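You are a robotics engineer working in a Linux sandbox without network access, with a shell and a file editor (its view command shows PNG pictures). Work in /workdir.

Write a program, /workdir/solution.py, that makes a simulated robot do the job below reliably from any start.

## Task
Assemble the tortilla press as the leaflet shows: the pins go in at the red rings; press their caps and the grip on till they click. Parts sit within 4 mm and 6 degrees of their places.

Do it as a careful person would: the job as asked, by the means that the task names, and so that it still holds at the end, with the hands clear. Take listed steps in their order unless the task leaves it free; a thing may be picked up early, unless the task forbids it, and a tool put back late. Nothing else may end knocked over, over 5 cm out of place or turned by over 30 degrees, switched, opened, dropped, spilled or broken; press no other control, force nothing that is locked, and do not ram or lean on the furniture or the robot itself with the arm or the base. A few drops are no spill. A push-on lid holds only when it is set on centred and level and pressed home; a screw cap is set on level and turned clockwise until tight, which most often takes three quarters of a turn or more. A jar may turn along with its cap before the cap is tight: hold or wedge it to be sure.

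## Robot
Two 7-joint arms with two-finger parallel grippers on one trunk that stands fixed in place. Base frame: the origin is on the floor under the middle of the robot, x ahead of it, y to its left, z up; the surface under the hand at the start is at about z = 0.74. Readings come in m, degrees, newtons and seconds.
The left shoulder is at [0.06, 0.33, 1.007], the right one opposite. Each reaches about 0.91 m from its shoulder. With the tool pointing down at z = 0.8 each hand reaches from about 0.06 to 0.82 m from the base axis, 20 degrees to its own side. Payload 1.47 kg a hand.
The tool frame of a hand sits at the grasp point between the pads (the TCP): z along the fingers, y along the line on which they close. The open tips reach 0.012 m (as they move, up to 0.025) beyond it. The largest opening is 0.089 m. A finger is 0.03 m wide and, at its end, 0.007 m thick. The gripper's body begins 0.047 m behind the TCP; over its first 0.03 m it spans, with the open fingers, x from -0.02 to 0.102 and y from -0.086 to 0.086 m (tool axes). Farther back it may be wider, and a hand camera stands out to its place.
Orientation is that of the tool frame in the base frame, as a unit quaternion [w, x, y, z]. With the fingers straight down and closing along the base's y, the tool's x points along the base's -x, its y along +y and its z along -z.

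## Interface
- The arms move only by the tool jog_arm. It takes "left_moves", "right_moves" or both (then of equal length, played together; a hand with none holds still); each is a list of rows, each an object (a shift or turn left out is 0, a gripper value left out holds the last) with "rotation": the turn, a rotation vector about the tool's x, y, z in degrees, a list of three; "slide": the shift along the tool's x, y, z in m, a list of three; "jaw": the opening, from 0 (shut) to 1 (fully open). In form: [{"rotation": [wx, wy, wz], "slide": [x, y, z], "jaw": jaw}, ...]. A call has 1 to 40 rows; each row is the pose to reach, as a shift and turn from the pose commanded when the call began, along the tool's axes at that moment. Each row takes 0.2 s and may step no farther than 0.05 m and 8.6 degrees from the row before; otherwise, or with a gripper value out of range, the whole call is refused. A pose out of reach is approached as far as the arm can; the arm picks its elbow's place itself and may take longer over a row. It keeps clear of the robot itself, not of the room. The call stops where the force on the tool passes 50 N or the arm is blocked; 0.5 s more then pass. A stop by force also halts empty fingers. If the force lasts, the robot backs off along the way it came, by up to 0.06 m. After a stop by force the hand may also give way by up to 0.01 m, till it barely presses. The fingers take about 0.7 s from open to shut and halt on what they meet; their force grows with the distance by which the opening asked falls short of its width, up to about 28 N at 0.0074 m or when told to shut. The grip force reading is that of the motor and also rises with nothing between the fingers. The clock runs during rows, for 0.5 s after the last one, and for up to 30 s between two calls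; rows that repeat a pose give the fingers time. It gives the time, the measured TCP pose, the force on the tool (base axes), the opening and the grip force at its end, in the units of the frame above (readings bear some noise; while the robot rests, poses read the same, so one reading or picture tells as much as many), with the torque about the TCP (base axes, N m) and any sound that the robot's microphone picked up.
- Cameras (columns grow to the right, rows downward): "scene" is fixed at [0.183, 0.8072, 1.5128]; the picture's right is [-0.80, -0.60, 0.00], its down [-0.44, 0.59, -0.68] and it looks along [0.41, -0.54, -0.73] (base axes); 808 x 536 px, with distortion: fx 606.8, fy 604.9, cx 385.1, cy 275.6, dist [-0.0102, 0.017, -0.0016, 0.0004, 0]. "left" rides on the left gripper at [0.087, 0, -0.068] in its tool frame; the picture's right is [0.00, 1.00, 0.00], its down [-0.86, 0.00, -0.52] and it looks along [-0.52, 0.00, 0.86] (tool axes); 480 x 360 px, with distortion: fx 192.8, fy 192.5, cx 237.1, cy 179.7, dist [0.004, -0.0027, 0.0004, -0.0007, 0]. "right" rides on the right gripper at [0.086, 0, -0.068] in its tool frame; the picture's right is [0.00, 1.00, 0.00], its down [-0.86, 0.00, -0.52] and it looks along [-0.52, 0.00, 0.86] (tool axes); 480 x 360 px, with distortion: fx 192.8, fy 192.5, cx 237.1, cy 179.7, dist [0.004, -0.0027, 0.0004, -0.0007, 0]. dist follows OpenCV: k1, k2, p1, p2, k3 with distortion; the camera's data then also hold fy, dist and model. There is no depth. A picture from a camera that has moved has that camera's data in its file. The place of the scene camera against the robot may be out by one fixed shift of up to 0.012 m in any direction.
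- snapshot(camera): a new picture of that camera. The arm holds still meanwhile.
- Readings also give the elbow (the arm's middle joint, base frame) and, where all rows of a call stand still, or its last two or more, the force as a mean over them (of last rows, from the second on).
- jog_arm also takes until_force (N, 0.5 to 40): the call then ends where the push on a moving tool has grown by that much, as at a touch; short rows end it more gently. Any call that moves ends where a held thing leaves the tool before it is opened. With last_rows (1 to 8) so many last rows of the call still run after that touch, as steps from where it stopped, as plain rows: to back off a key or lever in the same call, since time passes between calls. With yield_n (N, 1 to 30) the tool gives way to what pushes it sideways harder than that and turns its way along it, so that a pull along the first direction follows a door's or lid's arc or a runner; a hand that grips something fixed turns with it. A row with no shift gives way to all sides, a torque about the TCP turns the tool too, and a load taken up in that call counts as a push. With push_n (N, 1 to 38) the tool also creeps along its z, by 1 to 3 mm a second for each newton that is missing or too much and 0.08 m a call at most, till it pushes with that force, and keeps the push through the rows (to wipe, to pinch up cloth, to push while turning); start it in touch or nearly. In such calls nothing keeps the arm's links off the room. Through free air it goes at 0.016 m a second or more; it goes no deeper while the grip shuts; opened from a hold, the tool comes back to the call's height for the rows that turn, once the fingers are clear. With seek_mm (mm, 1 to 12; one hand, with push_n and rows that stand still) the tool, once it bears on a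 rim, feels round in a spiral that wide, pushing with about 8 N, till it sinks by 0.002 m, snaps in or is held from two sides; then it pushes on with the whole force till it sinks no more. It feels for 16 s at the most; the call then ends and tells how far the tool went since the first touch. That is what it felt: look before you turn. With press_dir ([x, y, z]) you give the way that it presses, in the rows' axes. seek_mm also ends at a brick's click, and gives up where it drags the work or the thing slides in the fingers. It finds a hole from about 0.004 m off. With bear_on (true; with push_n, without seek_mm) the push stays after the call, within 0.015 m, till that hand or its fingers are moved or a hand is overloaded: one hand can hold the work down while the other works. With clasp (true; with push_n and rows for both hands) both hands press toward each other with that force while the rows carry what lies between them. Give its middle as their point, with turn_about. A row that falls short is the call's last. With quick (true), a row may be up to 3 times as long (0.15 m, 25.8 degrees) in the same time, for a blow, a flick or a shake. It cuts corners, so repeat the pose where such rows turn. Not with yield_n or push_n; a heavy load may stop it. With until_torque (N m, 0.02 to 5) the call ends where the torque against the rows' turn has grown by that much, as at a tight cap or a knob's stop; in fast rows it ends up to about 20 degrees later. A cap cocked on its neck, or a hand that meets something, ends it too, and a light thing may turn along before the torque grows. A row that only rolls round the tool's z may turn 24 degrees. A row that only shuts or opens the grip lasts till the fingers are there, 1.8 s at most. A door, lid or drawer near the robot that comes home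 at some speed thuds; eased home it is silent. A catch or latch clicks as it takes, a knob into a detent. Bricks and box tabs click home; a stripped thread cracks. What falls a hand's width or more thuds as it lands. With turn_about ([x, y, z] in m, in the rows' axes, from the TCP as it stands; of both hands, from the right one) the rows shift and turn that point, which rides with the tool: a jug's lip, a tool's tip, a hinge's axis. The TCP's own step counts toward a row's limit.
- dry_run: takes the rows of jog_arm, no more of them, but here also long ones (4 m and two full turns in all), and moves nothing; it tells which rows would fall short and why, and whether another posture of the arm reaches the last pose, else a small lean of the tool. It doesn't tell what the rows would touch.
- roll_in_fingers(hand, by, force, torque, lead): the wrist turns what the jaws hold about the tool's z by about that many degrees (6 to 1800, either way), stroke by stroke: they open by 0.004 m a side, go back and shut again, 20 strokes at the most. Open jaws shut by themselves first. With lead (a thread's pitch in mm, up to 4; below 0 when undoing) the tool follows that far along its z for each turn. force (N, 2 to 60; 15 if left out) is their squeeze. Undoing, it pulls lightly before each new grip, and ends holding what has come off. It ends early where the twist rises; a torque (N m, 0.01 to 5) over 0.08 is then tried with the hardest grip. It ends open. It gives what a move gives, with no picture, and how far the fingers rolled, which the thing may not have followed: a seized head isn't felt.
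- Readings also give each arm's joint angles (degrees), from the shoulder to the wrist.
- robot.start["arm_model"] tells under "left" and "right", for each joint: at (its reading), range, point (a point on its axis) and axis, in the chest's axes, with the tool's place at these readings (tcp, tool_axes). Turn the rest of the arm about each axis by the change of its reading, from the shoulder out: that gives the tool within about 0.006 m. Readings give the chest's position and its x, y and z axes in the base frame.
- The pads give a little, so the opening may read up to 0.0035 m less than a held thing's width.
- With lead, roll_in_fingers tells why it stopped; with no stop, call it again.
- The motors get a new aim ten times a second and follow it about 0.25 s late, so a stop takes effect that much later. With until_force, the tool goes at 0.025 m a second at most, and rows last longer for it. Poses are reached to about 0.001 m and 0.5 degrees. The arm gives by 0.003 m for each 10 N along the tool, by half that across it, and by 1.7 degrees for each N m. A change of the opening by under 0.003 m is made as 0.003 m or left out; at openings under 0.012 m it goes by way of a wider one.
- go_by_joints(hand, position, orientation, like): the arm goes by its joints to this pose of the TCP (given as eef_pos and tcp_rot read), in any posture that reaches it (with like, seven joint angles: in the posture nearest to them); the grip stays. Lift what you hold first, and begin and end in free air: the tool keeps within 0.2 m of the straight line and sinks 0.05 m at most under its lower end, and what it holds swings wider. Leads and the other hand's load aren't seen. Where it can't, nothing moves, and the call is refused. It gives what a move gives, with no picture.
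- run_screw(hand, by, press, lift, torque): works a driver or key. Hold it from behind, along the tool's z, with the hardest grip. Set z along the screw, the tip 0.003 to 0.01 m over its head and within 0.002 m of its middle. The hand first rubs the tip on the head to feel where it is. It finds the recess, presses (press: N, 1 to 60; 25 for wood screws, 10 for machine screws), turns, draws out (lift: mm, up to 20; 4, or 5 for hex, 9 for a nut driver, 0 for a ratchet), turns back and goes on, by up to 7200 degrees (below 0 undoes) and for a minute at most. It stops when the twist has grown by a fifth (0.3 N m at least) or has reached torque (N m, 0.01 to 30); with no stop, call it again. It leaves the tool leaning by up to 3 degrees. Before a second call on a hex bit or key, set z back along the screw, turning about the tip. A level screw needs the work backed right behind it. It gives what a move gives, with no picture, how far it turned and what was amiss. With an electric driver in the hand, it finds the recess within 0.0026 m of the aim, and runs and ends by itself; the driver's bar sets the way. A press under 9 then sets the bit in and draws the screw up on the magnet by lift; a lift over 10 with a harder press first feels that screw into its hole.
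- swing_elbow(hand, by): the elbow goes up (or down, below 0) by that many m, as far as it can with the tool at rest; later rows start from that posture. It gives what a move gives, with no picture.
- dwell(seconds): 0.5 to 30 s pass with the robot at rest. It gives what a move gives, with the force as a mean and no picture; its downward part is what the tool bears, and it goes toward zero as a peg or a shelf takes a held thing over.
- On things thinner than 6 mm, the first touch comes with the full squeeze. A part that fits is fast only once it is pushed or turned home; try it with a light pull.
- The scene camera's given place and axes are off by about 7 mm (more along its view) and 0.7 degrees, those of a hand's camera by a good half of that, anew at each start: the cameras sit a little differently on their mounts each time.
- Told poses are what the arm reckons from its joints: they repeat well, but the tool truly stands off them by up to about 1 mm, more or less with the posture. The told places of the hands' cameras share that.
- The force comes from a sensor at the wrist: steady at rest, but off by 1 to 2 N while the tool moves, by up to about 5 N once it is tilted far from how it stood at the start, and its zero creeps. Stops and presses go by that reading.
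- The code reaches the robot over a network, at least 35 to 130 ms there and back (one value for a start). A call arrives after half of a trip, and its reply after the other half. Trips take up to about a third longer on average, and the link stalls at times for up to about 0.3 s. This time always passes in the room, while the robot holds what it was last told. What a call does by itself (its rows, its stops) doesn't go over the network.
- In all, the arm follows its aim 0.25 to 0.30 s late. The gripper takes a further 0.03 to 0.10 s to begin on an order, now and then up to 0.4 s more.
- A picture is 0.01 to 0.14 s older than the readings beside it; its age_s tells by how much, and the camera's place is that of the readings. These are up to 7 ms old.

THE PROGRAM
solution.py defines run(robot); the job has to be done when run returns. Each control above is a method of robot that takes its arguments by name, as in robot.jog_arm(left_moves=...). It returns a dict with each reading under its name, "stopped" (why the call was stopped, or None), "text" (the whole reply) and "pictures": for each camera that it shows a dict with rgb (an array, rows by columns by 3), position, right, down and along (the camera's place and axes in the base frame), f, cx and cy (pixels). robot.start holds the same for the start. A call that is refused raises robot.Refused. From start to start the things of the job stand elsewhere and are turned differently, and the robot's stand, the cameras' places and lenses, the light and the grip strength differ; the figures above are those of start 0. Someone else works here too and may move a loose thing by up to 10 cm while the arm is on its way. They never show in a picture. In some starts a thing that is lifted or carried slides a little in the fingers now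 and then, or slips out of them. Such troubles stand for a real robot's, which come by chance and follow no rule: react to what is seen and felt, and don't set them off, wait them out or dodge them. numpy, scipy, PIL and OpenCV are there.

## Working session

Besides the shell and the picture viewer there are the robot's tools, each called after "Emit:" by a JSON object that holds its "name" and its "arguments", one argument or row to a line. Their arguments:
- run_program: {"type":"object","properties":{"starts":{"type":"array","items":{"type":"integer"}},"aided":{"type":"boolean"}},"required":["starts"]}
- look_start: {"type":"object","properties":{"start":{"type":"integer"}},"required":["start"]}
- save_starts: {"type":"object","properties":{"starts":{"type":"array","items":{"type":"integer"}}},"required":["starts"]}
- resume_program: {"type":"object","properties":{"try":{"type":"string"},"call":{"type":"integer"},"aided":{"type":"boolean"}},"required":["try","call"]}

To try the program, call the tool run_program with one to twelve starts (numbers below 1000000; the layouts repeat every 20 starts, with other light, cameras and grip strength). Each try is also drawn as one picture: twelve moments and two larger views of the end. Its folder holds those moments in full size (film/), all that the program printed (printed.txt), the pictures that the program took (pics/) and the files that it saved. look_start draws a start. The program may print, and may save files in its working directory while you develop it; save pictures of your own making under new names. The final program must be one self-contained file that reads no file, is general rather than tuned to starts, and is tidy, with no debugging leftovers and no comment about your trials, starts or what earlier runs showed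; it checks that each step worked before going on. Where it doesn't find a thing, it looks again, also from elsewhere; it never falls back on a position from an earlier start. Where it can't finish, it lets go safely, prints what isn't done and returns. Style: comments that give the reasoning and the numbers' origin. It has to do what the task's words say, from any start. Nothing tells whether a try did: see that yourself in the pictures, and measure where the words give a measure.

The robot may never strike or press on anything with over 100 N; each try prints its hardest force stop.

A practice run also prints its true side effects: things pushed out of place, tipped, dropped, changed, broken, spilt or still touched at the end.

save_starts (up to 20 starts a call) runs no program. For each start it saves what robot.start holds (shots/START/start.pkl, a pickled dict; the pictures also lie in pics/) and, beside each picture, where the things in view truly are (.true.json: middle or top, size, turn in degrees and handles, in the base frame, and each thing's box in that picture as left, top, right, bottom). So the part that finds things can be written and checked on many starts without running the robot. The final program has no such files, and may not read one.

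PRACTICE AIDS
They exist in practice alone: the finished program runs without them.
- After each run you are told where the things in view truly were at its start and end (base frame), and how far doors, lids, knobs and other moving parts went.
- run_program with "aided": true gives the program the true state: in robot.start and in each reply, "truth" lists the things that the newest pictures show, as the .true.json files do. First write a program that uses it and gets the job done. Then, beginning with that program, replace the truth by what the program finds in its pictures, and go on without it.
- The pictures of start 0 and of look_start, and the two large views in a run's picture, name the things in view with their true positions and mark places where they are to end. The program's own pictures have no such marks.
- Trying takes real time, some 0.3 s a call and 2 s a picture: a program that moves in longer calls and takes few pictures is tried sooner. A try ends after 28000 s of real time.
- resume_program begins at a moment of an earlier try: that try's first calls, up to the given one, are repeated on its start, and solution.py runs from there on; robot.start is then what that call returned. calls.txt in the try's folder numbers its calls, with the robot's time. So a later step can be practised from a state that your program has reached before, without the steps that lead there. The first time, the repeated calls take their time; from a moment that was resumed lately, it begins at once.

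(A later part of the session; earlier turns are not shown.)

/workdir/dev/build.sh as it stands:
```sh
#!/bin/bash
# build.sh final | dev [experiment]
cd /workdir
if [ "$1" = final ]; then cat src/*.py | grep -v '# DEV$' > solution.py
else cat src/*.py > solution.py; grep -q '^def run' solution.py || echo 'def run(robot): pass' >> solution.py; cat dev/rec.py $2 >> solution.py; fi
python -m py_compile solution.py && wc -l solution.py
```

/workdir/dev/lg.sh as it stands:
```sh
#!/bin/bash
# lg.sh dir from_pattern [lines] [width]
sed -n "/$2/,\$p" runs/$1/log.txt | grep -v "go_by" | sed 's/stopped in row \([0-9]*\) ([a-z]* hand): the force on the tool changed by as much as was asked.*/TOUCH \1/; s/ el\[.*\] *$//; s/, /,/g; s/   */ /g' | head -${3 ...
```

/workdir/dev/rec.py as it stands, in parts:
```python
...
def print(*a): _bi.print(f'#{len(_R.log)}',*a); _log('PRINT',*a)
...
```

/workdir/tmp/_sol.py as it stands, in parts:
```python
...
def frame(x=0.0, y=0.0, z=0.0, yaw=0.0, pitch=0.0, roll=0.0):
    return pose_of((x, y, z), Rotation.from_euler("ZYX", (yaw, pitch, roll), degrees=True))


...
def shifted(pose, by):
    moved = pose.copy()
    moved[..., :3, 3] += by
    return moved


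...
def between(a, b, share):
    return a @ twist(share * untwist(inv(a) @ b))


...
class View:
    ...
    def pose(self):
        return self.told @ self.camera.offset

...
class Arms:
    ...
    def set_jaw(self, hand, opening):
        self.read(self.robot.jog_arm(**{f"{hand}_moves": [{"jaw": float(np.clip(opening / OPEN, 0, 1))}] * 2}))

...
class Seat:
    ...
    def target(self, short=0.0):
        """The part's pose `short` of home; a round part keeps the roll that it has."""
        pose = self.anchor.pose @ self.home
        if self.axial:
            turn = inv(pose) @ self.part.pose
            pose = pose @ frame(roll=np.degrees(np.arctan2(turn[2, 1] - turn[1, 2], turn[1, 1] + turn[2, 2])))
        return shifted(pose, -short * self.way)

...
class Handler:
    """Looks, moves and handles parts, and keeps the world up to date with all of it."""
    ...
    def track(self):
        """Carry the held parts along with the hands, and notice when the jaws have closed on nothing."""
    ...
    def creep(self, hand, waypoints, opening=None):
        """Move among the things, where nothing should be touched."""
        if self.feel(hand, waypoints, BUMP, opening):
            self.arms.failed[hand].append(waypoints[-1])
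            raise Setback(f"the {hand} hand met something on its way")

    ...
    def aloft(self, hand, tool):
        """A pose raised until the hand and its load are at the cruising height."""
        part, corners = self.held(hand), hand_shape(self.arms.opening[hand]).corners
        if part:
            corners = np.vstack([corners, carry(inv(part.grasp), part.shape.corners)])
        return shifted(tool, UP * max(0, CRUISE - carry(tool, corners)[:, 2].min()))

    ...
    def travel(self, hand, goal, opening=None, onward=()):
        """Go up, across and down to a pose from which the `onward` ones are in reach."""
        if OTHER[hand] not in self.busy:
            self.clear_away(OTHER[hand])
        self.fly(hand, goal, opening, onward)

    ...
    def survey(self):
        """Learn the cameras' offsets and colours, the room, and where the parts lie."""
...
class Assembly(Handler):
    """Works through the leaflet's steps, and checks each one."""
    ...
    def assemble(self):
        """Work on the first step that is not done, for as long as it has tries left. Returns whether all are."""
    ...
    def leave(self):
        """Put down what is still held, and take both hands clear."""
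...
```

Emit:
{"name": "resume_program", "arguments": {
  "try": "028_start99",
  "call": 215
}}

```text
start 99: the program ran to its end; ended at 1179 s after 280 calls; force stops 0; side effects: none; picture: runs/031_start99/film.png
truly, at the start (base frame, m): press base middle [0.66, 0.096, 0.796], turned -91.0 degrees; press lid middle [0.606, 0.394, 0.763], turned -59.0 degrees; press lever middle [0.649, -0.045, 0.754], turned -92.0 degrees; hinge pin middle [0.533, -0.151, 0.76], turned -84.0 degrees; hinge pin middle [0.586, -0.145, 0.76], turned -84.0 degrees; lever grip middle [0.673, -0.139, 0.752], turned -77.0 degrees; end cap middle [0.621, -0.251, 0.751], turned 42.0 degrees; end cap middle [0.571, -0.238, 0.751], turned 26.0 degrees; pin rest middle [0.559, -0.143, 0.75], turned -84.0 degrees
truly, at the end (base frame, m): press base middle [0.661, 0.097, 0.796], turned -91.0 degrees; press lid middle [0.681, 0.098, 0.793], turned -91.0 degrees; press lever middle [0.639, 0.098, 0.831], turned -91.0 degrees; hinge pin middle [0.545, 0.096, 0.83], turned -92.0 degrees; hinge pin middle [0.777, 0.094, 0.794], turned 179.0 degrees; lever grip middle [0.758, 0.096, 0.831], turned -91.0 degrees; end cap middle [0.546, 0.151, 0.83], turned 179.0 degrees; end cap middle [0.778, 0.148, 0.794], turned 179.0 degrees; brass wing nut middle [0.545, 0.685, 0.75], turned -90.0 degrees; pressure knob middle [0.61, 0.695, 0.779], turned -90.0 degrees; drip pan middle [0.625, 0.605, 0.752], turned 0.0 degrees; lower bearing middle [0.485, 0.76, 0.753], turned -90.0 degrees; upper bearing middle [0.547, 0.76, 0.775], turned -90.0 degrees; parts board middle [0.61, 0.755, 0.758], turned -90.0 degrees; coil spring middle [0.61, 0.765, 0.761], turned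 -90.0 degrees; lower bearing middle [0.485, 0.83, 0.753], turned -90.0 degrees
#276 RESULT True
#280 calls 280 real 728 cpu 31
```

```bash
cd /workdir; dev/lg.sh 031_start99 "STEP lever" 150 150 | grep "DRAG\|FALLEN\|PLAN\|TOUCH\|STEP" | head -14;  grep -A5 DRAG runs/031_start99/log.txt | grep -A1 "jog 4.0" | cut -c1-110; cat dev/x_drop.py
```

```text
STEP lever
 DRAG_CLEAR lever
 # 13 t556 jog 4.0 R [785.9,-195.8,794.2] 120/40 w0.0 F[-0.7,0.3,0.5] TOUCH 14
 FALLEN True 0.035 [800.4,-110.6,739.4] ypr [1.0,-1.0,0.0] 0.75
 DRAG_CLEAR lever
 FALLEN True 0.035 [798.7,-150.2,740.0] ypr [-1.0,-1.0,0.0] 0.79
 DRAG_CLEAR lever
 FALLEN True 0.035 [762.0,-168.6,740.0] ypr [-7.0,-1.0,0.0] 0.72
 PLAN lever right [760.5,-176.8,773.1] -97/30 -> [615.1,96.0,850.2] 180/30 final
STEP lever's pin
 PLAN pin right [540.4,-215.8,776.0] 96/15 -> [543.9,30.8,847.8] 89/15 final
  # 13 t556 jog 4.0  R [785.9, -195.8, 794.2] 120/40 w0.0 F[-0.7, 0.3, 0.5] stopped in row 14 (right hand): th
  # 14 t559 jog   R [751.2, -175.9, 781.9] 120/40 w0.0 F[-0.63, 0.44, 0.03] el[0.29, -0.23, 1.17] 
--
  # 34 t606 jog 4.0  R [789.8, -108.4, 789.8] -90/40 w0.0 F[-1.86, -0.32, 2.85] 
  # 35 t609 jog   R [790.5, -146.4, 789.7] -90/40 w0.0 F[0.36, 1.82, 3.61] el[0.32, -0.28, 1.15] 
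--
  # 55 t657 jog 4.0  R [792.8, -157.2, 794.1] 120/40 w0.0 F[-0.4, 0.05, 1.14] 
  # 56 t660 jog   R [758.3, -175.9, 794.0] 120/40 w0.0 F[0.46, 0.48, 4.08] el[0.28, -0.22, 1.17] 
_pick=Handler.pick
def _dropping(self,part,hand,grasp,width):
    _pick(self,part,hand,grasp,width)
    if not hasattr(self,'_rng'): self._rng=np.random.default_rng(int(self.robot.start['pictures']['left']['rgb'].sum())%2**31); self._dropped=set()
    if part is self.world.base or id(part) in self._dropped: return
    self._dropped.add(id(part)); r=self._rng
    if r.random()<(0.7 if part is self.world.lid else 0.1): return
    tool=self.arms.tool[hand]; top=self.aloft(hand,tool)
    if r.random()<0.6: self.creep(hand,[between(tool,top,r.uniform(0.25,1))]); how='lift'
    else:
        s=r.uniform(0.2,1); to=part.seat.target()[:3,3]; how=f'carry {s:.2f}'
        goal=shifted(top,s*(to-part.pose[:3,3])*(1,1,0))@frame(yaw=r.uniform(-30,30)*s)
        try: self.travel(hand,goal)
        except Setback: pass
    print('DROP',part.name,how,(part.pose[:3,3]*1000).round().tolist())
    self.arms.set_jaw(hand,width+0.02); self.arms.set_jaw(hand,0); self.track()
Handler.pick=_dropping
```

```bash
cd /workdir; for d in runs/01[1258]_* runs/02[789]_*; do grep -B1 -A14 "PRINT.*slipped" $d/log.txt | grep -E "left the tool|w0\.[0-9] .*|FALLEN|PRINT" | head -4 | awk -v d=${d#runs/} 'NR==1{printf "%s ", d} {print substr($0,1,78)}' | grep -v "PRINT" | sed 's/  */ /g' | awk 'NR==1{printf "%s", $0} /FALLEN/{printf " ||%s", $0} END{if(NR)print ""}'; done | cut -c1-190
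```

```text
011_start47 # 36 t98 jog 10.0 L [623.7, 489.9, 878.5] -109/0 w0.0 F[0.4, 0.0, 0.1] stop
012_start59 # 177 t422 jog 10.0 L [631.9, -43.9, 862.8] 178/15 w0.0 F[-0.6, -0.1, 0.0] 
015_start74 # 201 t501 jog L [649.3, 176.0, 908.2] 174/0 w0.0 F[-0.7, -0.1, -0.2] el[0
015_start79 # 180 t422 jog 10.0 L [633.2, -44.6, 840.5] 178/15 w0.0 F[0.1, -0.3, -0.1] 
027_start1022 # 40 t94 jog 10.0 L [658.9, 413.3, 840.0] -29/0 w0.0 F[0.2, -0.1, 0.4] stop || FALLEN True 0.035 [667.3, 409.9, 742.0] ypr [61.0, -0.0, 0.0] 0.52
027_start1047 # 194 t461 jog 10.0 L [701.9, 39.3, 907.2] -170/15 w0.0 F[0.0, -0.11, 0.72] || FALLEN True 0.035 [702.1, 39.8, 738.3] ypr [-80.0, 0.0, -0.0] 0.7
027_start1090 # 39 t92 jog 10.0 L [624.2, 416.5, 889.5] 40/0 w0.0 F[0.2, -0.3, 0.1] heard || FALLEN True 0.035 [631.5, 422.5, 739.4] ypr [130.0, -0.0, 0.0] 0.69
027_start1133 # 176 t392 jog 10.0 L [659.6, -11.2, 852.2] -175/15 w0.0 F[-0.1, 0.5, -0.6] || FALLEN True 0.035 [655.1, 3.1, 739.5] ypr [-90.0, -0.0, 0.0] 0.79
028_start102 # 204 t480 jog 10.0 R [699.5, -28.2, 826.9] 176/30 w0.0 F[-0.1, -0.5, -0.1]
028_start103 # 39 t89 jog 10.0 L [576.5, 357.2, 881.7] 158/0 w0.0 F[-0.3, 0.3, 0.2] stop || FALLEN True 0.035 [566.3, 363.0, 739.0] ypr [-111.0, -0.0, -0.0] 0.7
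028_start96 # 195 t453 jog 10.0 L [620.6, -18.5, 821.2] -176/15 w0.0 F[-0.4, 0.1, 0.4]  || FALLEN True 0.035 [622.4, -19.5, 738.8] ypr [-86.0, -0.0, 0.0] 0.85
028_start99 # 175 t429 jog 10.0 L [632.1, -45.0, 844.3] 178/15 w0.0 F[0.0, 0.0, 0.6] st || FALLEN True 0.035 [635.4, -61.6, 757.2] ypr [-91.0, 89.0, 3.0] 0.76
029_start99 # 40 t95 jog L [617.4, 291.6, 924.7] -160/15 w0.0 F[0.1, 0.6, 0.3] el[0.16 || FALLEN True 0.035 [600.1, 336.1, 739.5] ypr [-64.0, -0.0, 0.0] 0.81
```

```bash
cd /workdir; cat > dev/x_drop3.py <<'E'
_pick=Handler.pick
def _dropping(self,part,hand,grasp,width):
    _pick(self,part,hand,grasp,width)
    if not hasattr(self,'_rng'): self._rng=np.random.default_rng(int(self.robot.start['pictures']['left']['rgb'].sum())%2**31); self._n={'lid':1,'lever':3}
    if self._n.get(part.name,0)<=0 or part.upended: return
    self._n[part.name]-=1; r=self._rng; part.seat.tries=1
    tool=self.arms.tool[hand]; top=self.aloft(hand,tool)
    tilt=frame(roll=r.uniform(-25,25)*(part.name=='lever'),pitch=r.uniform(-8,8))
    if r.random()<0.6: self.creep(hand,[between(tool,top,0.4),between(tool,top,r.uniform(0.45,1))@tilt]); how='lift'
    else:
        s=r.uniform(0.2,1); to=part.seat.target()[:3,3]; how=f'carry {s:.2f}'
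        goal=shifted(top,s*(to-part.pose[:3,3])*(1,1,0))@frame(yaw=r.uniform(-30,30)*s)
        try: self.travel(hand,goal)
        except Setback: pass
    print('DROP',part.name,how,(part.pose[:3,3]*1000).round().tolist())
    self.arms.set_jaw(hand,width+0.02); self.arms.set_jaw(hand,0); self.track()
Handler.pick=_dropping
class _End(BaseException): pass
_attempt=Assembly.attempt
def _upto(self,seat):
    if seat.name=="lever's pin": raise _End
    _attempt(self,seat)
Assembly.attempt=_upto
def _experiment(robot):
    job=Assembly(robot); job.survey(); job.seats[2].checked=True
    try: print('RESULT',job.assemble())
    except _End: print('RESULT lever seated')
    job.leave()
E
dev/build.sh dev dev/x_drop3.py
```

```text
2514 solution.py
```

Emit:
{"name": "run_program", "arguments": {
  "starts": [2000,2001,2002,2003,2004,2005,2006,2007,2008,2009,2010,2011]
}}

```text
start 2000: the program ran to its end; ended at 119 s after 52 calls; force stops 0; side effects: none; picture: runs/032_start2000/film.png
truly, at the start (base frame, m): press base middle [0.634, 0.201, 0.796], turned -89.0 degrees; press lid middle [0.585, 0.478, 0.763], turned -24.0 degrees; press lever middle [0.733, 0.071, 0.754], turned -90.0 degrees; hinge pin middle [0.436, -0.091, 0.76], turned -94.0 degrees; hinge pin middle [0.49, -0.095, 0.76], turned -94.0 degrees; lever grip middle [0.673, 0.001, 0.752], turned -65.0 degrees; end cap middle [0.556, -0.02, 0.751], turned 39.0 degrees; end cap middle [0.538, -0.118, 0.751], turned -14.0 degrees; pin rest middle [0.463, -0.088, 0.75], turned -94.0 degrees
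truly, at the end (base frame, m): press base middle [0.596, 0.203, 0.796], turned -89.0 degrees; press lid middle [0.585, 0.478, 0.763], turned -24.0 degrees; press lever middle [0.733, 0.071, 0.754], turned -90.0 degrees; hinge pin middle [0.436, -0.091, 0.76], turned -94.0 degrees; hinge pin middle [0.49, -0.095, 0.76], turned -94.0 degrees; lever grip middle [0.673, 0.001, 0.752], turned -65.0 degrees; end cap middle [0.556, -0.02, 0.751], turned 39.0 degrees; end cap middle [0.538, -0.118, 0.751], turned -14.0 degrees; drip pan middle [0.575, 0.705, 0.752], turned 0.0 degrees; tortilla press leaflet middle [0.895, 0.42, 0.873], turned -91.0 degrees; pressure knob middle [0.56, 0.795, 0.779], turned -90.0 degrees; brass wing nut middle [0.495, 0.785, 0.75], turned -90.0 degrees; crank handle middle [0.675, 0.801, 0.752], turned 148.0 degrees; parts board middle [0.56, 0.855, 0.758], turned -90.0 degrees; wringer crank middle [0.678, 0.89, 0.751], turned 0.0 degrees
#52 Traceback (most recent call last):
  File "solution.py", line 2477, in run
    try: (_experiment if '_experiment' in globals() else _run)(_R)
         ~~~~~~~~~~~~~~~~~~~~~~~~~~~~~~~~~~~~~~~~~~~~~~~~~~~~~^^^^
  File "solution.py", line 2512, in _experiment
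    try: print('RESULT',job.assemble())
                        ~~~~~~~~~~~~^^
  File "solution.py", line 2337, in assemble
    self.attempt(seat)
    ~~~~~~~~~~~~^^^^^^
  File "solution.py", line 2508, in _upto
    _attempt(self,seat)
    ~~~~~~~~^^^^^^^^^^^
  File "solution.py", line 2444, in g
    r=f(self,*a,**k)
  File "solution.py", line 2319, in attempt
    self.mount(seat)
    ~~~~~~~~~~^^^^^^
  File "solution.py", line 2233, in mount
    end = self.fetch(part, self.planner.goal_for(seat))
  File "solution.py", line 1984, in fetch
    self.pick(part, *plan[:3])
    ~~~~~~~~~^^^^^^^^^^^^^^^^^
  File "solution.py", line 2501, in _dropping
    print('DROP',part.name,how,(part.pose[:3,3]*1000).round().tolist())
                                ~~~~~~~~~^^^^^^
TypeError: 'NoneType' object is not subscriptable

#52 calls 52 real 168 cpu 20

start 2001: the program ran to its end; ended at 756 s after 331 calls; force stops 0; side effects: none; picture: runs/032_start2001/film.png
truly, at the start (base frame, m): press base middle [0.558, 0.111, 0.796], turned 83.0 degrees; press lid middle [0.643, 0.384, 0.763], turned -18.0 degrees; press lever middle [0.584, -0.052, 0.754], turned -89.0 degrees; hinge pin middle [0.467, -0.182, 0.76], turned -108.0 degrees; hinge pin middle [0.518, -0.199, 0.76], turned -108.0 degrees; lever grip middle [0.73, -0.128, 0.752], turned -93.0 degrees; end cap middle [0.657, -0.133, 0.751], turned 40.0 degrees; end cap middle [0.606, -0.226, 0.751], turned 29.0 degrees; pin rest middle [0.494, -0.186, 0.75], turned -108.0 degrees
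truly, at the end (base frame, m): press base middle [0.558, 0.111, 0.796], turned 83.0 degrees; press lid middle [0.537, 0.114, 0.793], turned 83.0 degrees; press lever middle [0.581, 0.11, 0.831], turned 82.0 degrees; hinge pin middle [0.443, 0.129, 0.794], turned 172.0 degrees; hinge pin middle [0.518, -0.205, 0.76], turned -89.0 degrees; end cap middle [0.657, -0.133, 0.751], turned 40.0 degrees; end cap middle [0.606, -0.226, 0.751], turned 29.0 degrees; drip pan middle [0.575, 0.605, 0.752], turned 0.0 degrees; pin rest middle [0.494, -0.192, 0.75], turned -107.0 degrees
#39 DROP lid lift [635.0, 365.0, 828.0]
#41 lid: the lid slipped out of the fingers
#145 DROP lever lift [567.0, -44.0, 808.0]
#147 lever: the lever slipped out of the fingers
#209 DROP lever carry 0.36 [546.0, -10.0, 875.0]
#211 lever: the lever slipped out of the fingers
#246 lever: the lever was not where it had been
#284 DROP lever lift [537.0, -82.0, 858.0]
#286 lever: the lever slipped out of the fingers
#328 RESULT lever seated
#331 calls 331 real 930 cpu 72

start 2002: the program ran to its end; ended at 650 s after 295 calls; force stops 0; side effects: press lid was dropped, not set down; press lever was dropped, not set down; picture: runs/032_start2002/film.png
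truly, at the start (base frame, m): press base middle [0.601, 0.153, 0.796], turned -96.0 degrees; press lid middle [0.65, 0.418, 0.763], turned 61.0 degrees; press lever middle [0.658, 0.005, 0.754], turned -90.0 degrees; hinge pin middle [0.507, -0.082, 0.76], turned -103.0 degrees; hinge pin middle [0.56, -0.094, 0.76], turned -103.0 degrees; lever grip middle [0.64, -0.1, 0.752], turned -63.0 degrees; end cap middle [0.703, -0.077, 0.751], turned 8.0 degrees; end cap middle [0.844, -0.135, 0.751], turned 21.0 degrees; pin rest middle [0.535, -0.083, 0.75], turned -103.0 degrees
truly, at the end (base frame, m): press base middle [0.601, 0.153, 0.796], turned -96.0 degrees; press lid middle [0.621, 0.152, 0.793], turned -96.0 degrees; press lever middle [0.579, 0.155, 0.831], turned 83.0 degrees; hinge pin middle [0.507, -0.085, 0.76], turned -126.0 degrees; hinge pin middle [0.717, 0.138, 0.794], turned -96.0 degrees; lever grip middle [0.64, -0.104, 0.752], turned -59.0 degrees; end cap middle [0.698, -0.139, 0.751], turned 1.0 degrees; end cap middle [0.844, -0.135, 0.751], turned 21.0 degrees; brass wing nut middle [0.545, 0.735, 0.75], turned -90.0 degrees; drip pan middle [0.625, 0.655, 0.752], turned 0.0 degrees; pressure knob middle [0.61, 0.745, 0.779], turned -90.0 degrees; lower bearing middle [0.485, 0.81, 0.753], turned -90.0 degrees; upper bearing middle [0.547, 0.81, 0.775], turned -90.0 degrees; parts board middle [0.61, 0.805, 0.758], turned -90.0 degrees; coil spring middle [0.61, 0.815, 0.761], turned -90.0 degrees; lower bearing middle [0.485, 0.88, 0.753], turned -90.0 degrees
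#38 DROP lid lift [667.0, 409.0, 872.0]
#40 lid: the lid slipped out of the fingers
#135 DROP lever carry 0.24 [623.0, 43.0, 875.0]
#137 lever: the lever slipped out of the fingers
#166 DROP lever carry 0.74 [575.0, 95.0, 877.0]
#168 lever: the lever slipped out of the fingers
#189 DROP lever carry 0.60 [576.0, 94.0, 876.0]
#191 lever: the lever slipped out of the fingers
#237 lever: the lever slipped out of the fingers
#292 RESULT lever seated
#295 calls 295 real 800 cpu 62

start 2003: the program ran to its end; ended at 511 s after 246 calls; force stops 0; side effects: none; picture: runs/032_start2003/film.png
truly, at the start (base frame, m): press base middle [0.584, 0.074, 0.796], turned -91.0 degrees; press lid middle [0.586, 0.352, 0.763], turned -112.0 degrees; press lever middle [0.674, -0.118, 0.754], turned -94.0 degrees; hinge pin middle [0.475, -0.19, 0.76], turned -87.0 degrees; hinge pin middle [0.529, -0.188, 0.76], turned -87.0 degrees; lever grip middle [0.597, -0.058, 0.752], turned -82.0 degrees; end cap middle [0.704, -0.269, 0.751], turned 0.0 degrees; end cap middle [0.731, -0.208, 0.751], turned 40.0 degrees; pin rest middle [0.502, -0.184, 0.75], turned -87.0 degrees
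truly, at the end (base frame, m): press base middle [0.584, 0.074, 0.796], turned -91.0 degrees; press lid middle [0.603, 0.074, 0.793], turned -91.0 degrees; press lever middle [0.559, 0.075, 0.831], turned -92.0 degrees; hinge pin middle [0.475, -0.19, 0.76], turned -105.0 degrees; hinge pin middle [0.7, 0.07, 0.794], turned -91.0 degrees; lever grip middle [0.597, -0.058, 0.752], turned -82.0 degrees; end cap middle [0.704, -0.269, 0.751], turned 0.0 degrees; end cap middle [0.731, -0.208, 0.751], turned 40.0 degrees; pressure knob middle [0.56, 0.645, 0.779], turned -90.0 degrees; brass wing nut middle [0.495, 0.635, 0.75], turned -90.0 degrees; drip pan middle [0.575, 0.555, 0.752], turned 0.0 degrees; parts board middle [0.56, 0.705, 0.758], turned -90.0 degrees; coil spring middle [0.56, 0.715, 0.761], turned -90.0 degrees; crank handle middle [0.675, 0.651, 0.752], turned 148.0 degrees; wringer crank middle [0.677, 0.74, 0.751], turned 0.0 degrees; pin rest middle [0.502, -0.184, 0.75], turned -87.0 degrees
#36 lid: the lid has moved
#47 DROP lid lift [545.0, 311.0, 823.0]
#49 lid: the lid slipped out of the fingers
#150 DROP lever lift [660.0, -115.0, 868.0]
#152 lever: the lever slipped out of the fingers
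#174 DROP lever lift [656.0, -125.0, 829.0]
#176 lever: the lever slipped out of the fingers
#201 DROP lever carry 0.67 [582.0, 11.0, 875.0]
#203 lever: the lever slipped out of the fingers
#243 RESULT lever seated
#246 calls 246 real 644 cpu 49

start 2004: the program ran to its end; ended at 612 s after 270 calls; force stops 0; side effects: none; picture: runs/032_start2004/film.png
truly, at the start (base frame, m): press base middle [0.557, 0.158, 0.796], turned -86.0 degrees; press lid middle [0.584, 0.439, 0.763], turned -55.0 degrees; press lever middle [0.668, 0.005, 0.754], turned -94.0 degrees; hinge pin middle [0.454, -0.125, 0.76], turned -81.0 degrees; hinge pin middle [0.508, -0.116, 0.76], turned -81.0 degrees; lever grip middle [0.69, -0.084, 0.752], turned -110.0 degrees; end cap middle [0.604, -0.09, 0.751], turned 14.0 degrees; end cap middle [0.662, -0.193, 0.751], turned -16.0 degrees; pin rest middle [0.48, -0.116, 0.75], turned -81.0 degrees
truly, at the end (base frame, m): press base middle [0.557, 0.158, 0.796], turned -86.0 degrees; press lid middle [0.577, 0.16, 0.793], turned -87.0 degrees; press lever middle [0.535, 0.157, 0.831], turned 93.0 degrees; hinge pin middle [0.674, 0.161, 0.794], turned -176.0 degrees; hinge pin middle [0.508, -0.116, 0.76], turned -64.0 degrees; lever grip middle [0.69, -0.084, 0.752], turned -110.0 degrees; end cap middle [0.604, -0.09, 0.751], turned 14.0 degrees; end cap middle [0.662, -0.193, 0.751], turned -16.0 degrees; brass wing nut middle [0.435, 0.735, 0.75], turned -90.0 degrees; drip pan middle [0.575, 0.655, 0.752], turned 0.0 degrees; pressure knob middle [0.56, 0.745, 0.779], turned -90.0 degrees; brass wing nut middle [0.495, 0.735, 0.75], turned -90.0 degrees; parts board middle [0.56, 0.805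, 0.758], turned -90.0 degrees; crank handle middle [0.675, 0.751, 0.752], turned 148.0 degrees
#38 DROP lid lift [565.0, 426.0, 823.0]
#40 lid: the lid slipped out of the fingers
#131 DROP lever carry 0.21 [625.0, 37.0, 875.0]
#133 lever: the lever slipped out of the fingers
#156 DROP lever carry 0.59 [564.0, 95.0, 875.0]
#158 lever: the lever slipped out of the fingers
#179 DROP lever carry 0.85 [527.0, 145.0, 889.0]
#181 lever: the lever slipped out of the fingers
#267 RESULT lever seated
#270 calls 270 real 827 cpu 66

start 2005: the program ran to its end; ended at 543 s after 232 calls; force stops 0; side effects: press lid was dropped, not set down; press lever was dropped, not set down; picture: runs/032_start2005/film.png
truly, at the start (base frame, m): press base middle [0.608, 0.303, 0.796], turned -80.0 degrees; press lid middle [0.574, 0.57, 0.763], turned 1.0 degrees; press lever middle [0.749, 0.113, 0.754], turned -94.0 degrees; hinge pin middle [0.498, 0.012, 0.76], turned -95.0 degrees; hinge pin middle [0.552, 0.008, 0.76], turned -95.0 degrees; lever grip middle [0.803, 0.012, 0.752], turned -114.0 degrees; end cap middle [0.645, 0.006, 0.751], turned 42.0 degrees; end cap middle [0.662, -0.075, 0.751], turned 3.0 degrees; pin rest middle [0.525, 0.015, 0.75], turned -95.0 degrees
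truly, at the end (base frame, m): press base middle [0.608, 0.304, 0.796], turned -80.0 degrees; press lid middle [0.628, 0.309, 0.793], turned -80.0 degrees; press lever middle [0.585, 0.299, 0.831], turned 100.0 degrees; hinge pin middle [0.723, 0.323, 0.794], turned -170.0 degrees; hinge pin middle [0.552, 0.008, 0.76], turned -76.0 degrees; lever grip middle [0.803, 0.012, 0.752], turned -114.0 degrees; end cap middle [0.645, 0.006, 0.751], turned 42.0 degrees; end cap middle [0.662, -0.075, 0.751], turned 3.0 degrees; drip pan middle [0.625, 0.755, 0.752], turned 0.0 degrees; pressure knob middle [0.61, 0.845, 0.779], turned -90.0 degrees
#42 DROP lid carry 0.32 [586.0, 471.0, 875.0]
#44 lid: the lid slipped out of the fingers
#140 DROP lever carry 0.28 [690.0, 166.0, 875.0]
#142 lever: the lever slipped out of the fingers
#163 DROP lever lift [694.0, 194.0, 851.0]
#165 lever: the lever slipped out of the fingers
#187 DROP lever lift [686.0, 122.0, 834.0]
#189 lever: the lever slipped out of the fingers
#229 RESULT lever seated
#232 calls 232 real 708 cpu 63

start 2006: the program ran to its end; ended at 494 s after 237 calls; force stops 0; side effects: none; picture: runs/032_start2006/film.png
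truly, at the start (base frame, m): press base middle [0.639, 0.146, 0.796], turned -86.0 degrees; press lid middle [0.626, 0.448, 0.763], turned 146.0 degrees; press lever middle [0.625, -0.001, 0.754], turned -86.0 degrees; hinge pin middle [0.528, -0.168, 0.76], turned -104.0 degrees; hinge pin middle [0.58, -0.181, 0.76], turned -104.0 degrees; lever grip middle [0.766, -0.111, 0.752], turned -84.0 degrees; end cap middle [0.583, -0.093, 0.751], turned 28.0 degrees; end cap middle [0.726, -0.171, 0.751], turned 13.0 degrees; pin rest middle [0.556, -0.17, 0.75], turned -104.0 degrees
truly, at the end (base frame, m): press base middle [0.639, 0.146, 0.796], turned -86.0 degrees; press lid middle [0.659, 0.149, 0.793], turned -87.0 degrees; press lever middle [0.617, 0.145, 0.831], turned -86.0 degrees; hinge pin middle [0.755, 0.152, 0.794], turned -176.0 degrees; hinge pin middle [0.58, -0.181, 0.76], turned -86.0 degrees; lever grip middle [0.766, -0.111, 0.752], turned -84.0 degrees; end cap middle [0.583, -0.093, 0.751], turned 28.0 degrees; end cap middle [0.726, -0.171, 0.751], turned 13.0 degrees; drip pan middle [0.625, 0.655, 0.752], turned 0.0 degrees; pressure knob middle [0.61, 0.745, 0.779], turned -90.0 degrees; parts board middle [0.61, 0.805, 0.758], turned -90.0 degrees
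#38 DROP lid lift [639.0, 467.0, 832.0]
#40 lid: the lid slipped out of the fingers
#135 lever: the lever has moved
#150 DROP lever carry 0.39 [656.0, 65.0, 876.0]
#152 lever: the lever slipped out of the fingers
#171 DROP lever lift [656.0, 69.0, 874.0]
#173 lever: the lever slipped out of the fingers
#194 DROP lever carry 0.24 [643.0, 90.0, 875.0]
#196 lever: the lever slipped out of the fingers
#234 RESULT lever seated
#237 calls 237 real 683 cpu 54

start 2007: the program ran to its end; ended at 580 s after 261 calls; force stops 0; side effects: press lever was dropped, not set down; picture: runs/032_start2007/film.png
truly, at the start (base frame, m): press base middle [0.606, 0.204, 0.796], turned -94.0 degrees; press lid middle [0.627, 0.501, 0.763], turned -19.0 degrees; press lever middle [0.717, 0.041, 0.754], turned -80.0 degrees; hinge pin middle [0.479, -0.1, 0.76], turned -74.0 degrees; hinge pin middle [0.531, -0.086, 0.76], turned -74.0 degrees; lever grip middle [0.771, -0.044, 0.752], turned -87.0 degrees; end cap middle [0.606, -0.142, 0.751], turned -17.0 degrees; end cap middle [0.705, -0.144, 0.751], turned 9.0 degrees; pin rest middle [0.503, -0.088, 0.75], turned -74.0 degrees
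truly, at the end (base frame, m): press base middle [0.606, 0.204, 0.796], turned -94.0 degrees; press lid middle [0.625, 0.204, 0.793], turned -94.0 degrees; press lever middle [0.582, 0.206, 0.831], turned -94.0 degrees; hinge pin middle [0.722, 0.195, 0.794], turned 176.0 degrees; hinge pin middle [0.53, -0.085, 0.76], turned -57.0 degrees; lever grip middle [1.026, -0.173, 0.754], turned 10.0 degrees; end cap middle [0.606, -0.142, 0.751], turned -17.0 degrees; end cap middle [0.705, -0.144, 0.751], turned 9.0 degrees; brass wing nut middle [0.485, 0.785, 0.75], turned -90.0 degrees; drip pan middle [0.625, 0.705, 0.752], turned 0.0 degrees; brass wing nut middle [0.545, 0.785, 0.75], turned -90.0 degrees; pressure knob middle [0.61, 0.795, 0.779], turned -90.0 degrees; lower bearing middle [0.485, 0.86, 0.753], turned -90.0 degrees; parts board middle [0.61, 0.855, 0.758], turned -90.0 degrees; upper bearing middle [0.547, 0.86, 0.775], turned -90.0 degrees
#38 DROP lid lift [618.0, 477.0, 830.0]
#40 lid: the lid slipped out of the fingers
#140 DROP lever carry 0.51 [634.0, 124.0, 876.0]
#142 lever: the lever slipped out of the fingers
#172 DROP lever carry 0.89 [578.0, 181.0, 876.0]
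#174 lever: the lever slipped out of the fingers
#194 DROP lever lift [582.0, 122.0, 886.0]
#196 lever: the lever slipped out of the fingers
#257 RESULT lever seated
#261 calls 261 real 774 cpu 59

start 2008: the program ran to its end; ended at 816 s after 383 calls; force stops 0; side effects: none; picture: runs/032_start2008/film.png
truly, at the start (base frame, m): press base middle [0.519, 0.132, 0.796], turned -178.0 degrees; press lid middle [0.538, 0.407, 0.763], turned -179.0 degrees; press lever middle [0.612, -0.051, 0.754], turned -94.0 degrees; hinge pin middle [0.422, -0.184, 0.76], turned -104.0 degrees; hinge pin middle [0.474, -0.197, 0.76], turned -104.0 degrees; lever grip middle [0.682, -0.136, 0.752], turned -107.0 degrees; end cap middle [0.596, -0.159, 0.751], turned 34.0 degrees; end cap middle [0.544, -0.206, 0.751], turned -21.0 degrees; pin rest middle [0.449, -0.185, 0.75], turned -104.0 degrees
truly, at the end (base frame, m): press base middle [0.515, 0.071, 0.796], turned -179.0 degrees; press lid middle [0.529, 0.299, 0.819], turned 173.0 degrees; press lever middle [0.613, -0.076, 0.754], turned -82.0 degrees; hinge pin middle [0.422, -0.184, 0.76], turned -104.0 degrees; hinge pin middle [0.474, -0.197, 0.76], turned -104.0 degrees; lever grip middle [0.682, -0.136, 0.752], turned -107.0 degrees; end cap middle [0.596, -0.159, 0.751], turned 34.0 degrees; end cap middle [0.544, -0.206, 0.751], turned -21.0 degrees; drip pan middle [0.575, 0.605, 0.752], turned 0.0 degrees; crank handle middle [0.675, 0.701, 0.752], turned 148.0 degrees; pin rest middle [0.449, -0.185, 0.75], turned -104.0 degrees
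#41 DROP lid carry 0.52 [529.0, 273.0, 876.0]
#45 lid: the lid slipped out of the fingers
#82 lid: the lid is not to be found
#149 lid: the lid is not to be found
#190 lid: the lid is not to be found
#231 lid: the lid is not to be found
#297 lid: the lid is not to be found
#338 lid: the lid is not to be found
#380 lid: the lid is not to be found
#380 RESULT False
#383 calls 383 real 989 cpu 152

start 2009: the program ran to its end; ended at 540 s after 254 calls; force stops 0; side effects: none; picture: runs/032_start2009/film.png
truly, at the start (base frame, m): press base middle [0.599, 0.154, 0.796], turned -87.0 degrees; press lid middle [0.548, 0.435, 0.763], turned 154.0 degrees; press lever middle [0.528, 0.001, 0.754], turned -92.0 degrees; hinge pin middle [0.459, -0.168, 0.76], turned -80.0 degrees; hinge pin middle [0.512, -0.158, 0.76], turned -80.0 degrees; lever grip middle [0.642, -0.11, 0.752], turned -99.0 degrees; end cap middle [0.548, -0.054, 0.751], turned 33.0 degrees; end cap middle [0.657, -0.18, 0.751], turned 40.0 degrees; pin rest middle [0.485, -0.158, 0.75], turned -80.0 degrees
truly, at the end (base frame, m): press base middle [0.599, 0.154, 0.796], turned -87.0 degrees; press lid middle [0.62, 0.157, 0.793], turned -86.0 degrees; press lever middle [0.577, 0.152, 0.831], turned 93.0 degrees; hinge pin middle [0.459, -0.168, 0.76], turned -99.0 degrees; hinge pin middle [0.716, 0.16, 0.794], turned -177.0 degrees; end cap middle [0.509, -0.11, 0.751], turned 6.0 degrees; brass wing nut middle [0.435, 0.735, 0.75], turned -90.0 degrees; drip pan middle [0.575, 0.655, 0.752], turned 0.0 degrees; pressure knob middle [0.56, 0.745, 0.779], turned -90.0 degrees; brass wing nut middle [0.495, 0.735, 0.75], turned -90.0 degrees; lower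 bearing middle [0.435, 0.81, 0.753], turned -90.0 degrees; parts board middle [0.56, 0.805, 0.758], turned -90.0 degrees; upper bearing middle [0.497, 0.81, 0.775], turned -90.0 degrees; coil spring middle [0.56, 0.815, 0.761], turned -90.0 degrees; crank handle middle [0.675, 0.751, 0.752], turned 148.0 degrees; lower bearing middle [0.435, 0.88, 0.753], turned -90.0 degrees
#41 DROP lid carry 0.88 [595.0, 191.0, 876.0]
#43 lid: the lid slipped out of the fingers
#134 lever: the lever has moved
#145 DROP lever lift [592.0, 11.0, 866.0]
#147 lever: the lever slipped out of the fingers
#175 DROP lever lift [593.0, 12.0, 823.0]
#177 lever: the lever slipped out of the fingers
#209 DROP lever carry 0.20 [585.0, 49.0, 876.0]
#211 lever: the lever slipped out of the fingers
#251 RESULT lever seated
#254 calls 254 real 683 cpu 48

start 2010: the program ran to its end; ended at 721 s after 326 calls; force stops 0; side effects: press lever was dropped, not set down; press lid was dropped, not set down; picture: runs/032_start2010/film.png
truly, at the start (base frame, m): press base middle [0.611, 0.138, 0.796], turned -91.0 degrees; press lid middle [0.616, 0.41, 0.763], turned 130.0 degrees; press lever middle [0.636, -0.062, 0.754], turned -87.0 degrees; hinge pin middle [0.47, -0.19, 0.76], turned -103.0 degrees; hinge pin middle [0.522, -0.202, 0.76], turned -103.0 degrees; lever grip middle [0.597, -0.128, 0.752], turned -95.0 degrees; end cap middle [0.68, -0.166, 0.751], turned -3.0 degrees; end cap middle [0.781, -0.158, 0.751], turned 4.0 degrees; pin rest middle [0.497, -0.191, 0.75], turned -103.0 degrees
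truly, at the end (base frame, m): press base middle [0.611, 0.138, 0.796], turned -91.0 degrees; press lid middle [0.631, 0.14, 0.793], turned -91.0 degrees; press lever middle [0.588, 0.14, 0.831], turned 90.0 degrees; hinge pin middle [0.727, 0.135, 0.794], turned 179.0 degrees; hinge pin middle [0.522, -0.202, 0.76], turned -32.0 degrees; lever grip middle [0.566, -0.176, 0.753], turned 31.0 degrees; end cap middle [0.68, -0.166, 0.751], turned -3.0 degrees; end cap middle [0.781, -0.158, 0.751], turned 4.0 degrees; pressure knob middle [0.56, 0.695, 0.779], turned -90.0 degrees; drip pan middle [0.575, 0.605, 0.752], turned 0.0 degrees; crank handle middle [0.675, 0.701, 0.752], turned 148.0 degrees; pin rest middle [0.497, -0.191, 0.75], turned -103.0 degrees
#40 DROP lid carry 0.23 [627.0, 359.0, 876.0]
#42 lid: the lid slipped out of the fingers
#140 DROP lever carry 0.79 [583.0, 96.0, 876.0]
#142 lever: the lever slipped out of the fingers
#186 DROP lever lift [569.0, -117.0, 854.0]
#188 lever: the lever slipped out of the fingers
#242 DROP lever lift [564.0, -90.0, 840.0]
#244 lever: the lever slipped out of the fingers
#267 lever: the lever has moved
#323 RESULT lever seated
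#326 calls 326 real 880 cpu 77

start 2011: the program ran to its end; ended at 552 s after 244 calls; force stops 0; side effects: press lever was dropped, not set down; press lid was dropped, not set down; picture: runs/032_start2011/film.png
truly, at the start (base frame, m): press base middle [0.604, 0.168, 0.796], turned -83.0 degrees; press lid middle [0.581, 0.457, 0.763], turned 83.0 degrees; press lever middle [0.548, 0.002, 0.754], turned -98.0 degrees; hinge pin middle [0.468, -0.185, 0.76], turned -57.0 degrees; hinge pin middle [0.514, -0.156, 0.76], turned -57.0 degrees; lever grip middle [0.743, -0.078, 0.752], turned -56.0 degrees; end cap middle [0.642, -0.074, 0.751], turned 49.0 degrees; end cap middle [0.597, -0.178, 0.751], turned 9.0 degrees; pin rest middle [0.488, -0.166, 0.75], turned -57.0 degrees
truly, at the end (base frame, m): press base middle [0.604, 0.168, 0.796], turned -83.0 degrees; press lid middle [0.624, 0.172, 0.793], turned -83.0 degrees; press lever middle [0.581, 0.167, 0.831], turned -83.0 degrees; hinge pin middle [0.468, -0.185, 0.76], turned -74.0 degrees; hinge pin middle [0.72, 0.181, 0.794], turned -173.0 degrees; lever grip middle [0.743, -0.078, 0.752], turned -56.0 degrees; end cap middle [0.642, -0.074, 0.751], turned 49.0 degrees; end cap middle [0.597, -0.178, 0.751], turned 9.0 degrees; brass wing nut middle [0.435, 0.735, 0.75], turned -90.0 degrees; drip pan middle [0.575, 0.655, 0.752], turned 0.0 degrees; pressure knob middle [0.56, 0.745, 0.779], turned -90.0 degrees; brass wing nut middle [0.495, 0.735, 0.75], turned -90.0 degrees; lower bearing middle [0.435, 0.81, 0.753], turned -90.0 degrees; parts board middle [0.56, 0.805, 0.758], turned -90.0 degrees; upper bearing middle [0.497, 0.81, 0.775], turned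 -90.0 degrees; coil spring middle [0.56, 0.815, 0.761], turned -90.0 degrees
#40 DROP lid carry 0.24 [602.0, 383.0, 876.0]
#42 lid: the lid slipped out of the fingers
#137 DROP lever lift [535.0, -9.0, 856.0]
#139 lever: the lever slipped out of the fingers
#165 DROP lever lift [536.0, 26.0, 830.0]
#167 lever: the lever slipped out of the fingers
#193 DROP lever lift [529.0, 33.0, 812.0]
#195 lever: the lever slipped out of the fingers
#241 RESULT lever seated
#244 calls 244 real 730 cpu 50
```

```bash
cd /workdir; dev/lg.sh 032_start2007 "STEP lever" 250 150 | grep -v "snap\|jog [LR]\|^ fit" | cut -c1-120 | tail -52 | head -42; dev/lg.sh 032_start2008 "DROP" 60 150 | grep -v "jog " | head -30
```

```text
 # 165 t372 jog 10.0 L [645.0,-0.8,814.5] -161/15 w44.1 F[-0.46,-0.35,-0.23] 
 # 167 t376 jog 10.0 L [657.2,2.3,771.7] -161/15 w44.1 F[-0.43,-0.33,-0.06] 
 # 169 t384 jog 10.0 L [657.7,2.1,907.5] -161/15 w36.1 F[-0.47,-0.35,-1.33] 
 # 172 t388 jog 10.0 L [575.3,183.0,907.4] -138/15 w36.1 F[-0.42,-0.48,-1.17] 
PRINT DROP lever carry 0.89 [578.0,181.0,876.0]
PRINT lever: the lever slipped out of the fingers
 LOCATE lever
 FALLEN True 0.035 [581.8,126.9,792.0] ypr [-46.0,14.0,15.0] 0.57
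 FIND_FRONT lever
 signs 0.61 0.25
 PLAN lever left [583.4,118.9,819.2] -138/20 -> [570.1,205.8,845.0] 176/0 final
 PICK lever
 # 190 t429 jog 10.0 L [582.4,103.8,862.0] -138/20 w44.8 F[-0.43,-0.75,0.03] 
 # 192 t432 jog 10.0 L [583.7,118.8,818.8] -138/20 w44.8 F[-0.49,-0.61,-0.13] 
 # 194 t439 jog 10.0 L [583.8,118.4,914.5] -137/11 w36.1 F[-0.66,-0.91,-1.25] 
PRINT DROP lever lift [582.0,122.0,886.0]
PRINT lever: the lever slipped out of the fingers
 LOCATE lever
 FALLEN False 0.035 
 # 214 t478 jog 10.0 R [657.3,-128.1,880.9] -150/20 w88.9 F[0.38,0.22,0.13] 
 # 216 t479 jog 10.0 R [657.1,-128.4,895.2] -150/20 w88.9 F[0.25,0.31,0.05] 
 # 219 t487 jog 10.0 R [625.8,-116.0,862.1] 150/40 w88.9 F[0.34,0.3,0.24] 
 # 221 t491 jog 10.0 R [625.6,-115.7,918.9] 150/40 w88.9 F[0.61,0.34,0.18] 
 # 224 t500 jog 10.0 R [661.3,-49.7,857.6] -120/40 w88.9 F[0.32,0.4,0.3] 
 FALLEN True 0.012 [722.9,-77.4,739.9] ypr [-54.0,-1.0,-0.0] 0.61
 FIND_FRONT lever
 # 226 t509 jog 10.0 R [661.2,-49.6,917.7] -120/40 w88.9 F[0.22,0.28,0.14] 
 # 229 t514 jog 10.0 R [679.4,-112.4,881.2] -150/20 w88.9 F[0.34,0.26,0.18] 
 signs 0.78 0.37
 PLAN lever right [717.0,-81.4,771.3] -144/30 -> [560.1,206.5,848.4] 176/30 final
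 PICK lever
 # 231 t516 jog 10.0 R [680.1,-112.5,895.3] -150/20 w88.9 F[0.22,0.41,0.07] 
 # 234 t523 jog 10.0 R [699.4,-93.8,810.5] -144/30 w45.2 F[0.41,0.33,0.27] 
 # 236 t526 jog 10.0 R [717.1,-81.6,770.6] -144/30 w45.2 F[0.46,0.43,0.19] 
 # 238 t534 jog 10.0 R [717.6,-81.9,905.8] -144/30 w36.1 F[0.58,0.4,-0.94] 
 # 241 t540 jog 10.0 R [559.9,206.3,893.6] 177/30 w36.1 F[0.31,0.36,-0.91] 
 sight [46.2,1.1,0.8]
 GUIDE [46.2,1.1,0.8]
 # 245 t550 jog 4.0 R [561.0,206.8,853.4] 177/31 w36.1 F[0.36,0.22,-0.75] 
 short 6.1
 sight [5.3,0.2,0.1]
 # 247 t552 jog 4.0 R [561.5,207.0,847.8] 176/31 w36.1 F[0.5,0.37,0.95] 
PRINT DROP lid carry 0.52 [529.0,273.0,876.0]
PRINT lid: the lid slipped out of the fingers
 LOCATE lid
 # 48 snap left
 # 51 snap left
 # 55 snap left
 fit lid 0.06 [-0.3,0.3,3.0] [-4.2,1.9,-0.0]
 FALLEN False 0.035 
 # 58 snap left
 fit lid 0.10 [-8.5,3.6,-0.0] [0.0,0.0,-91.6]
 fit lid 0.14 [3.7,-0.3,0.0] [0.0,0.0,2.0]
 fit lid 0.10 [8.1,3.6,-0.0] [0.0,0.0,-0.5]
 fit lid 0.07 [-7.2,1.9,-0.0] [-0.0,-0.0,176.0]
 fit lid 0.07 [-3.9,6.6,-0.0] [-0.0,-0.0,84.1]
 fit lid 0.06 [-7.4,1.2,0.0] [-0.0,0.0,176.9]
 fit lid 0.06 [-5.3,-6.6,-0.0] [-0.0,0.0,-3.3]
 fit lid 0.04 [1.3,-0.6,-0.0] [0.0,0.0,0.2]
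 # 61 snap left
 fit lid 0.13 [-12.1,0.0,0.0] [0.0,-0.0,96.9]
 fit lid 0.10 [5.9,-5.8,-0.0] [0.0,0.0,-97.3]
 fit lid 0.10 [-0.9,0.1,0.0] [-0.0,0.0,89.6]
 fit lid 0.11 [-1.3,5.1,0.0] [0.0,0.0,178.4]
 fit lid 0.16 [4.1,-7.9,-0.0] [-0.0,-0.0,-179.0]
 fit lid 0.16 [0.2,-7.3,0.0] [0.0,-0.0,94.9]
 fit lid 0.17 [-3.5,-12.3,0.0] [0.0,0.0,2.9]
 fit lid 0.13 [8.2,3.7,0.0] [-0.0,-0.0,-94.7]
 # 64 snap left
 # 67 snap left
 # 70 snap left
 # 76 snap right
```

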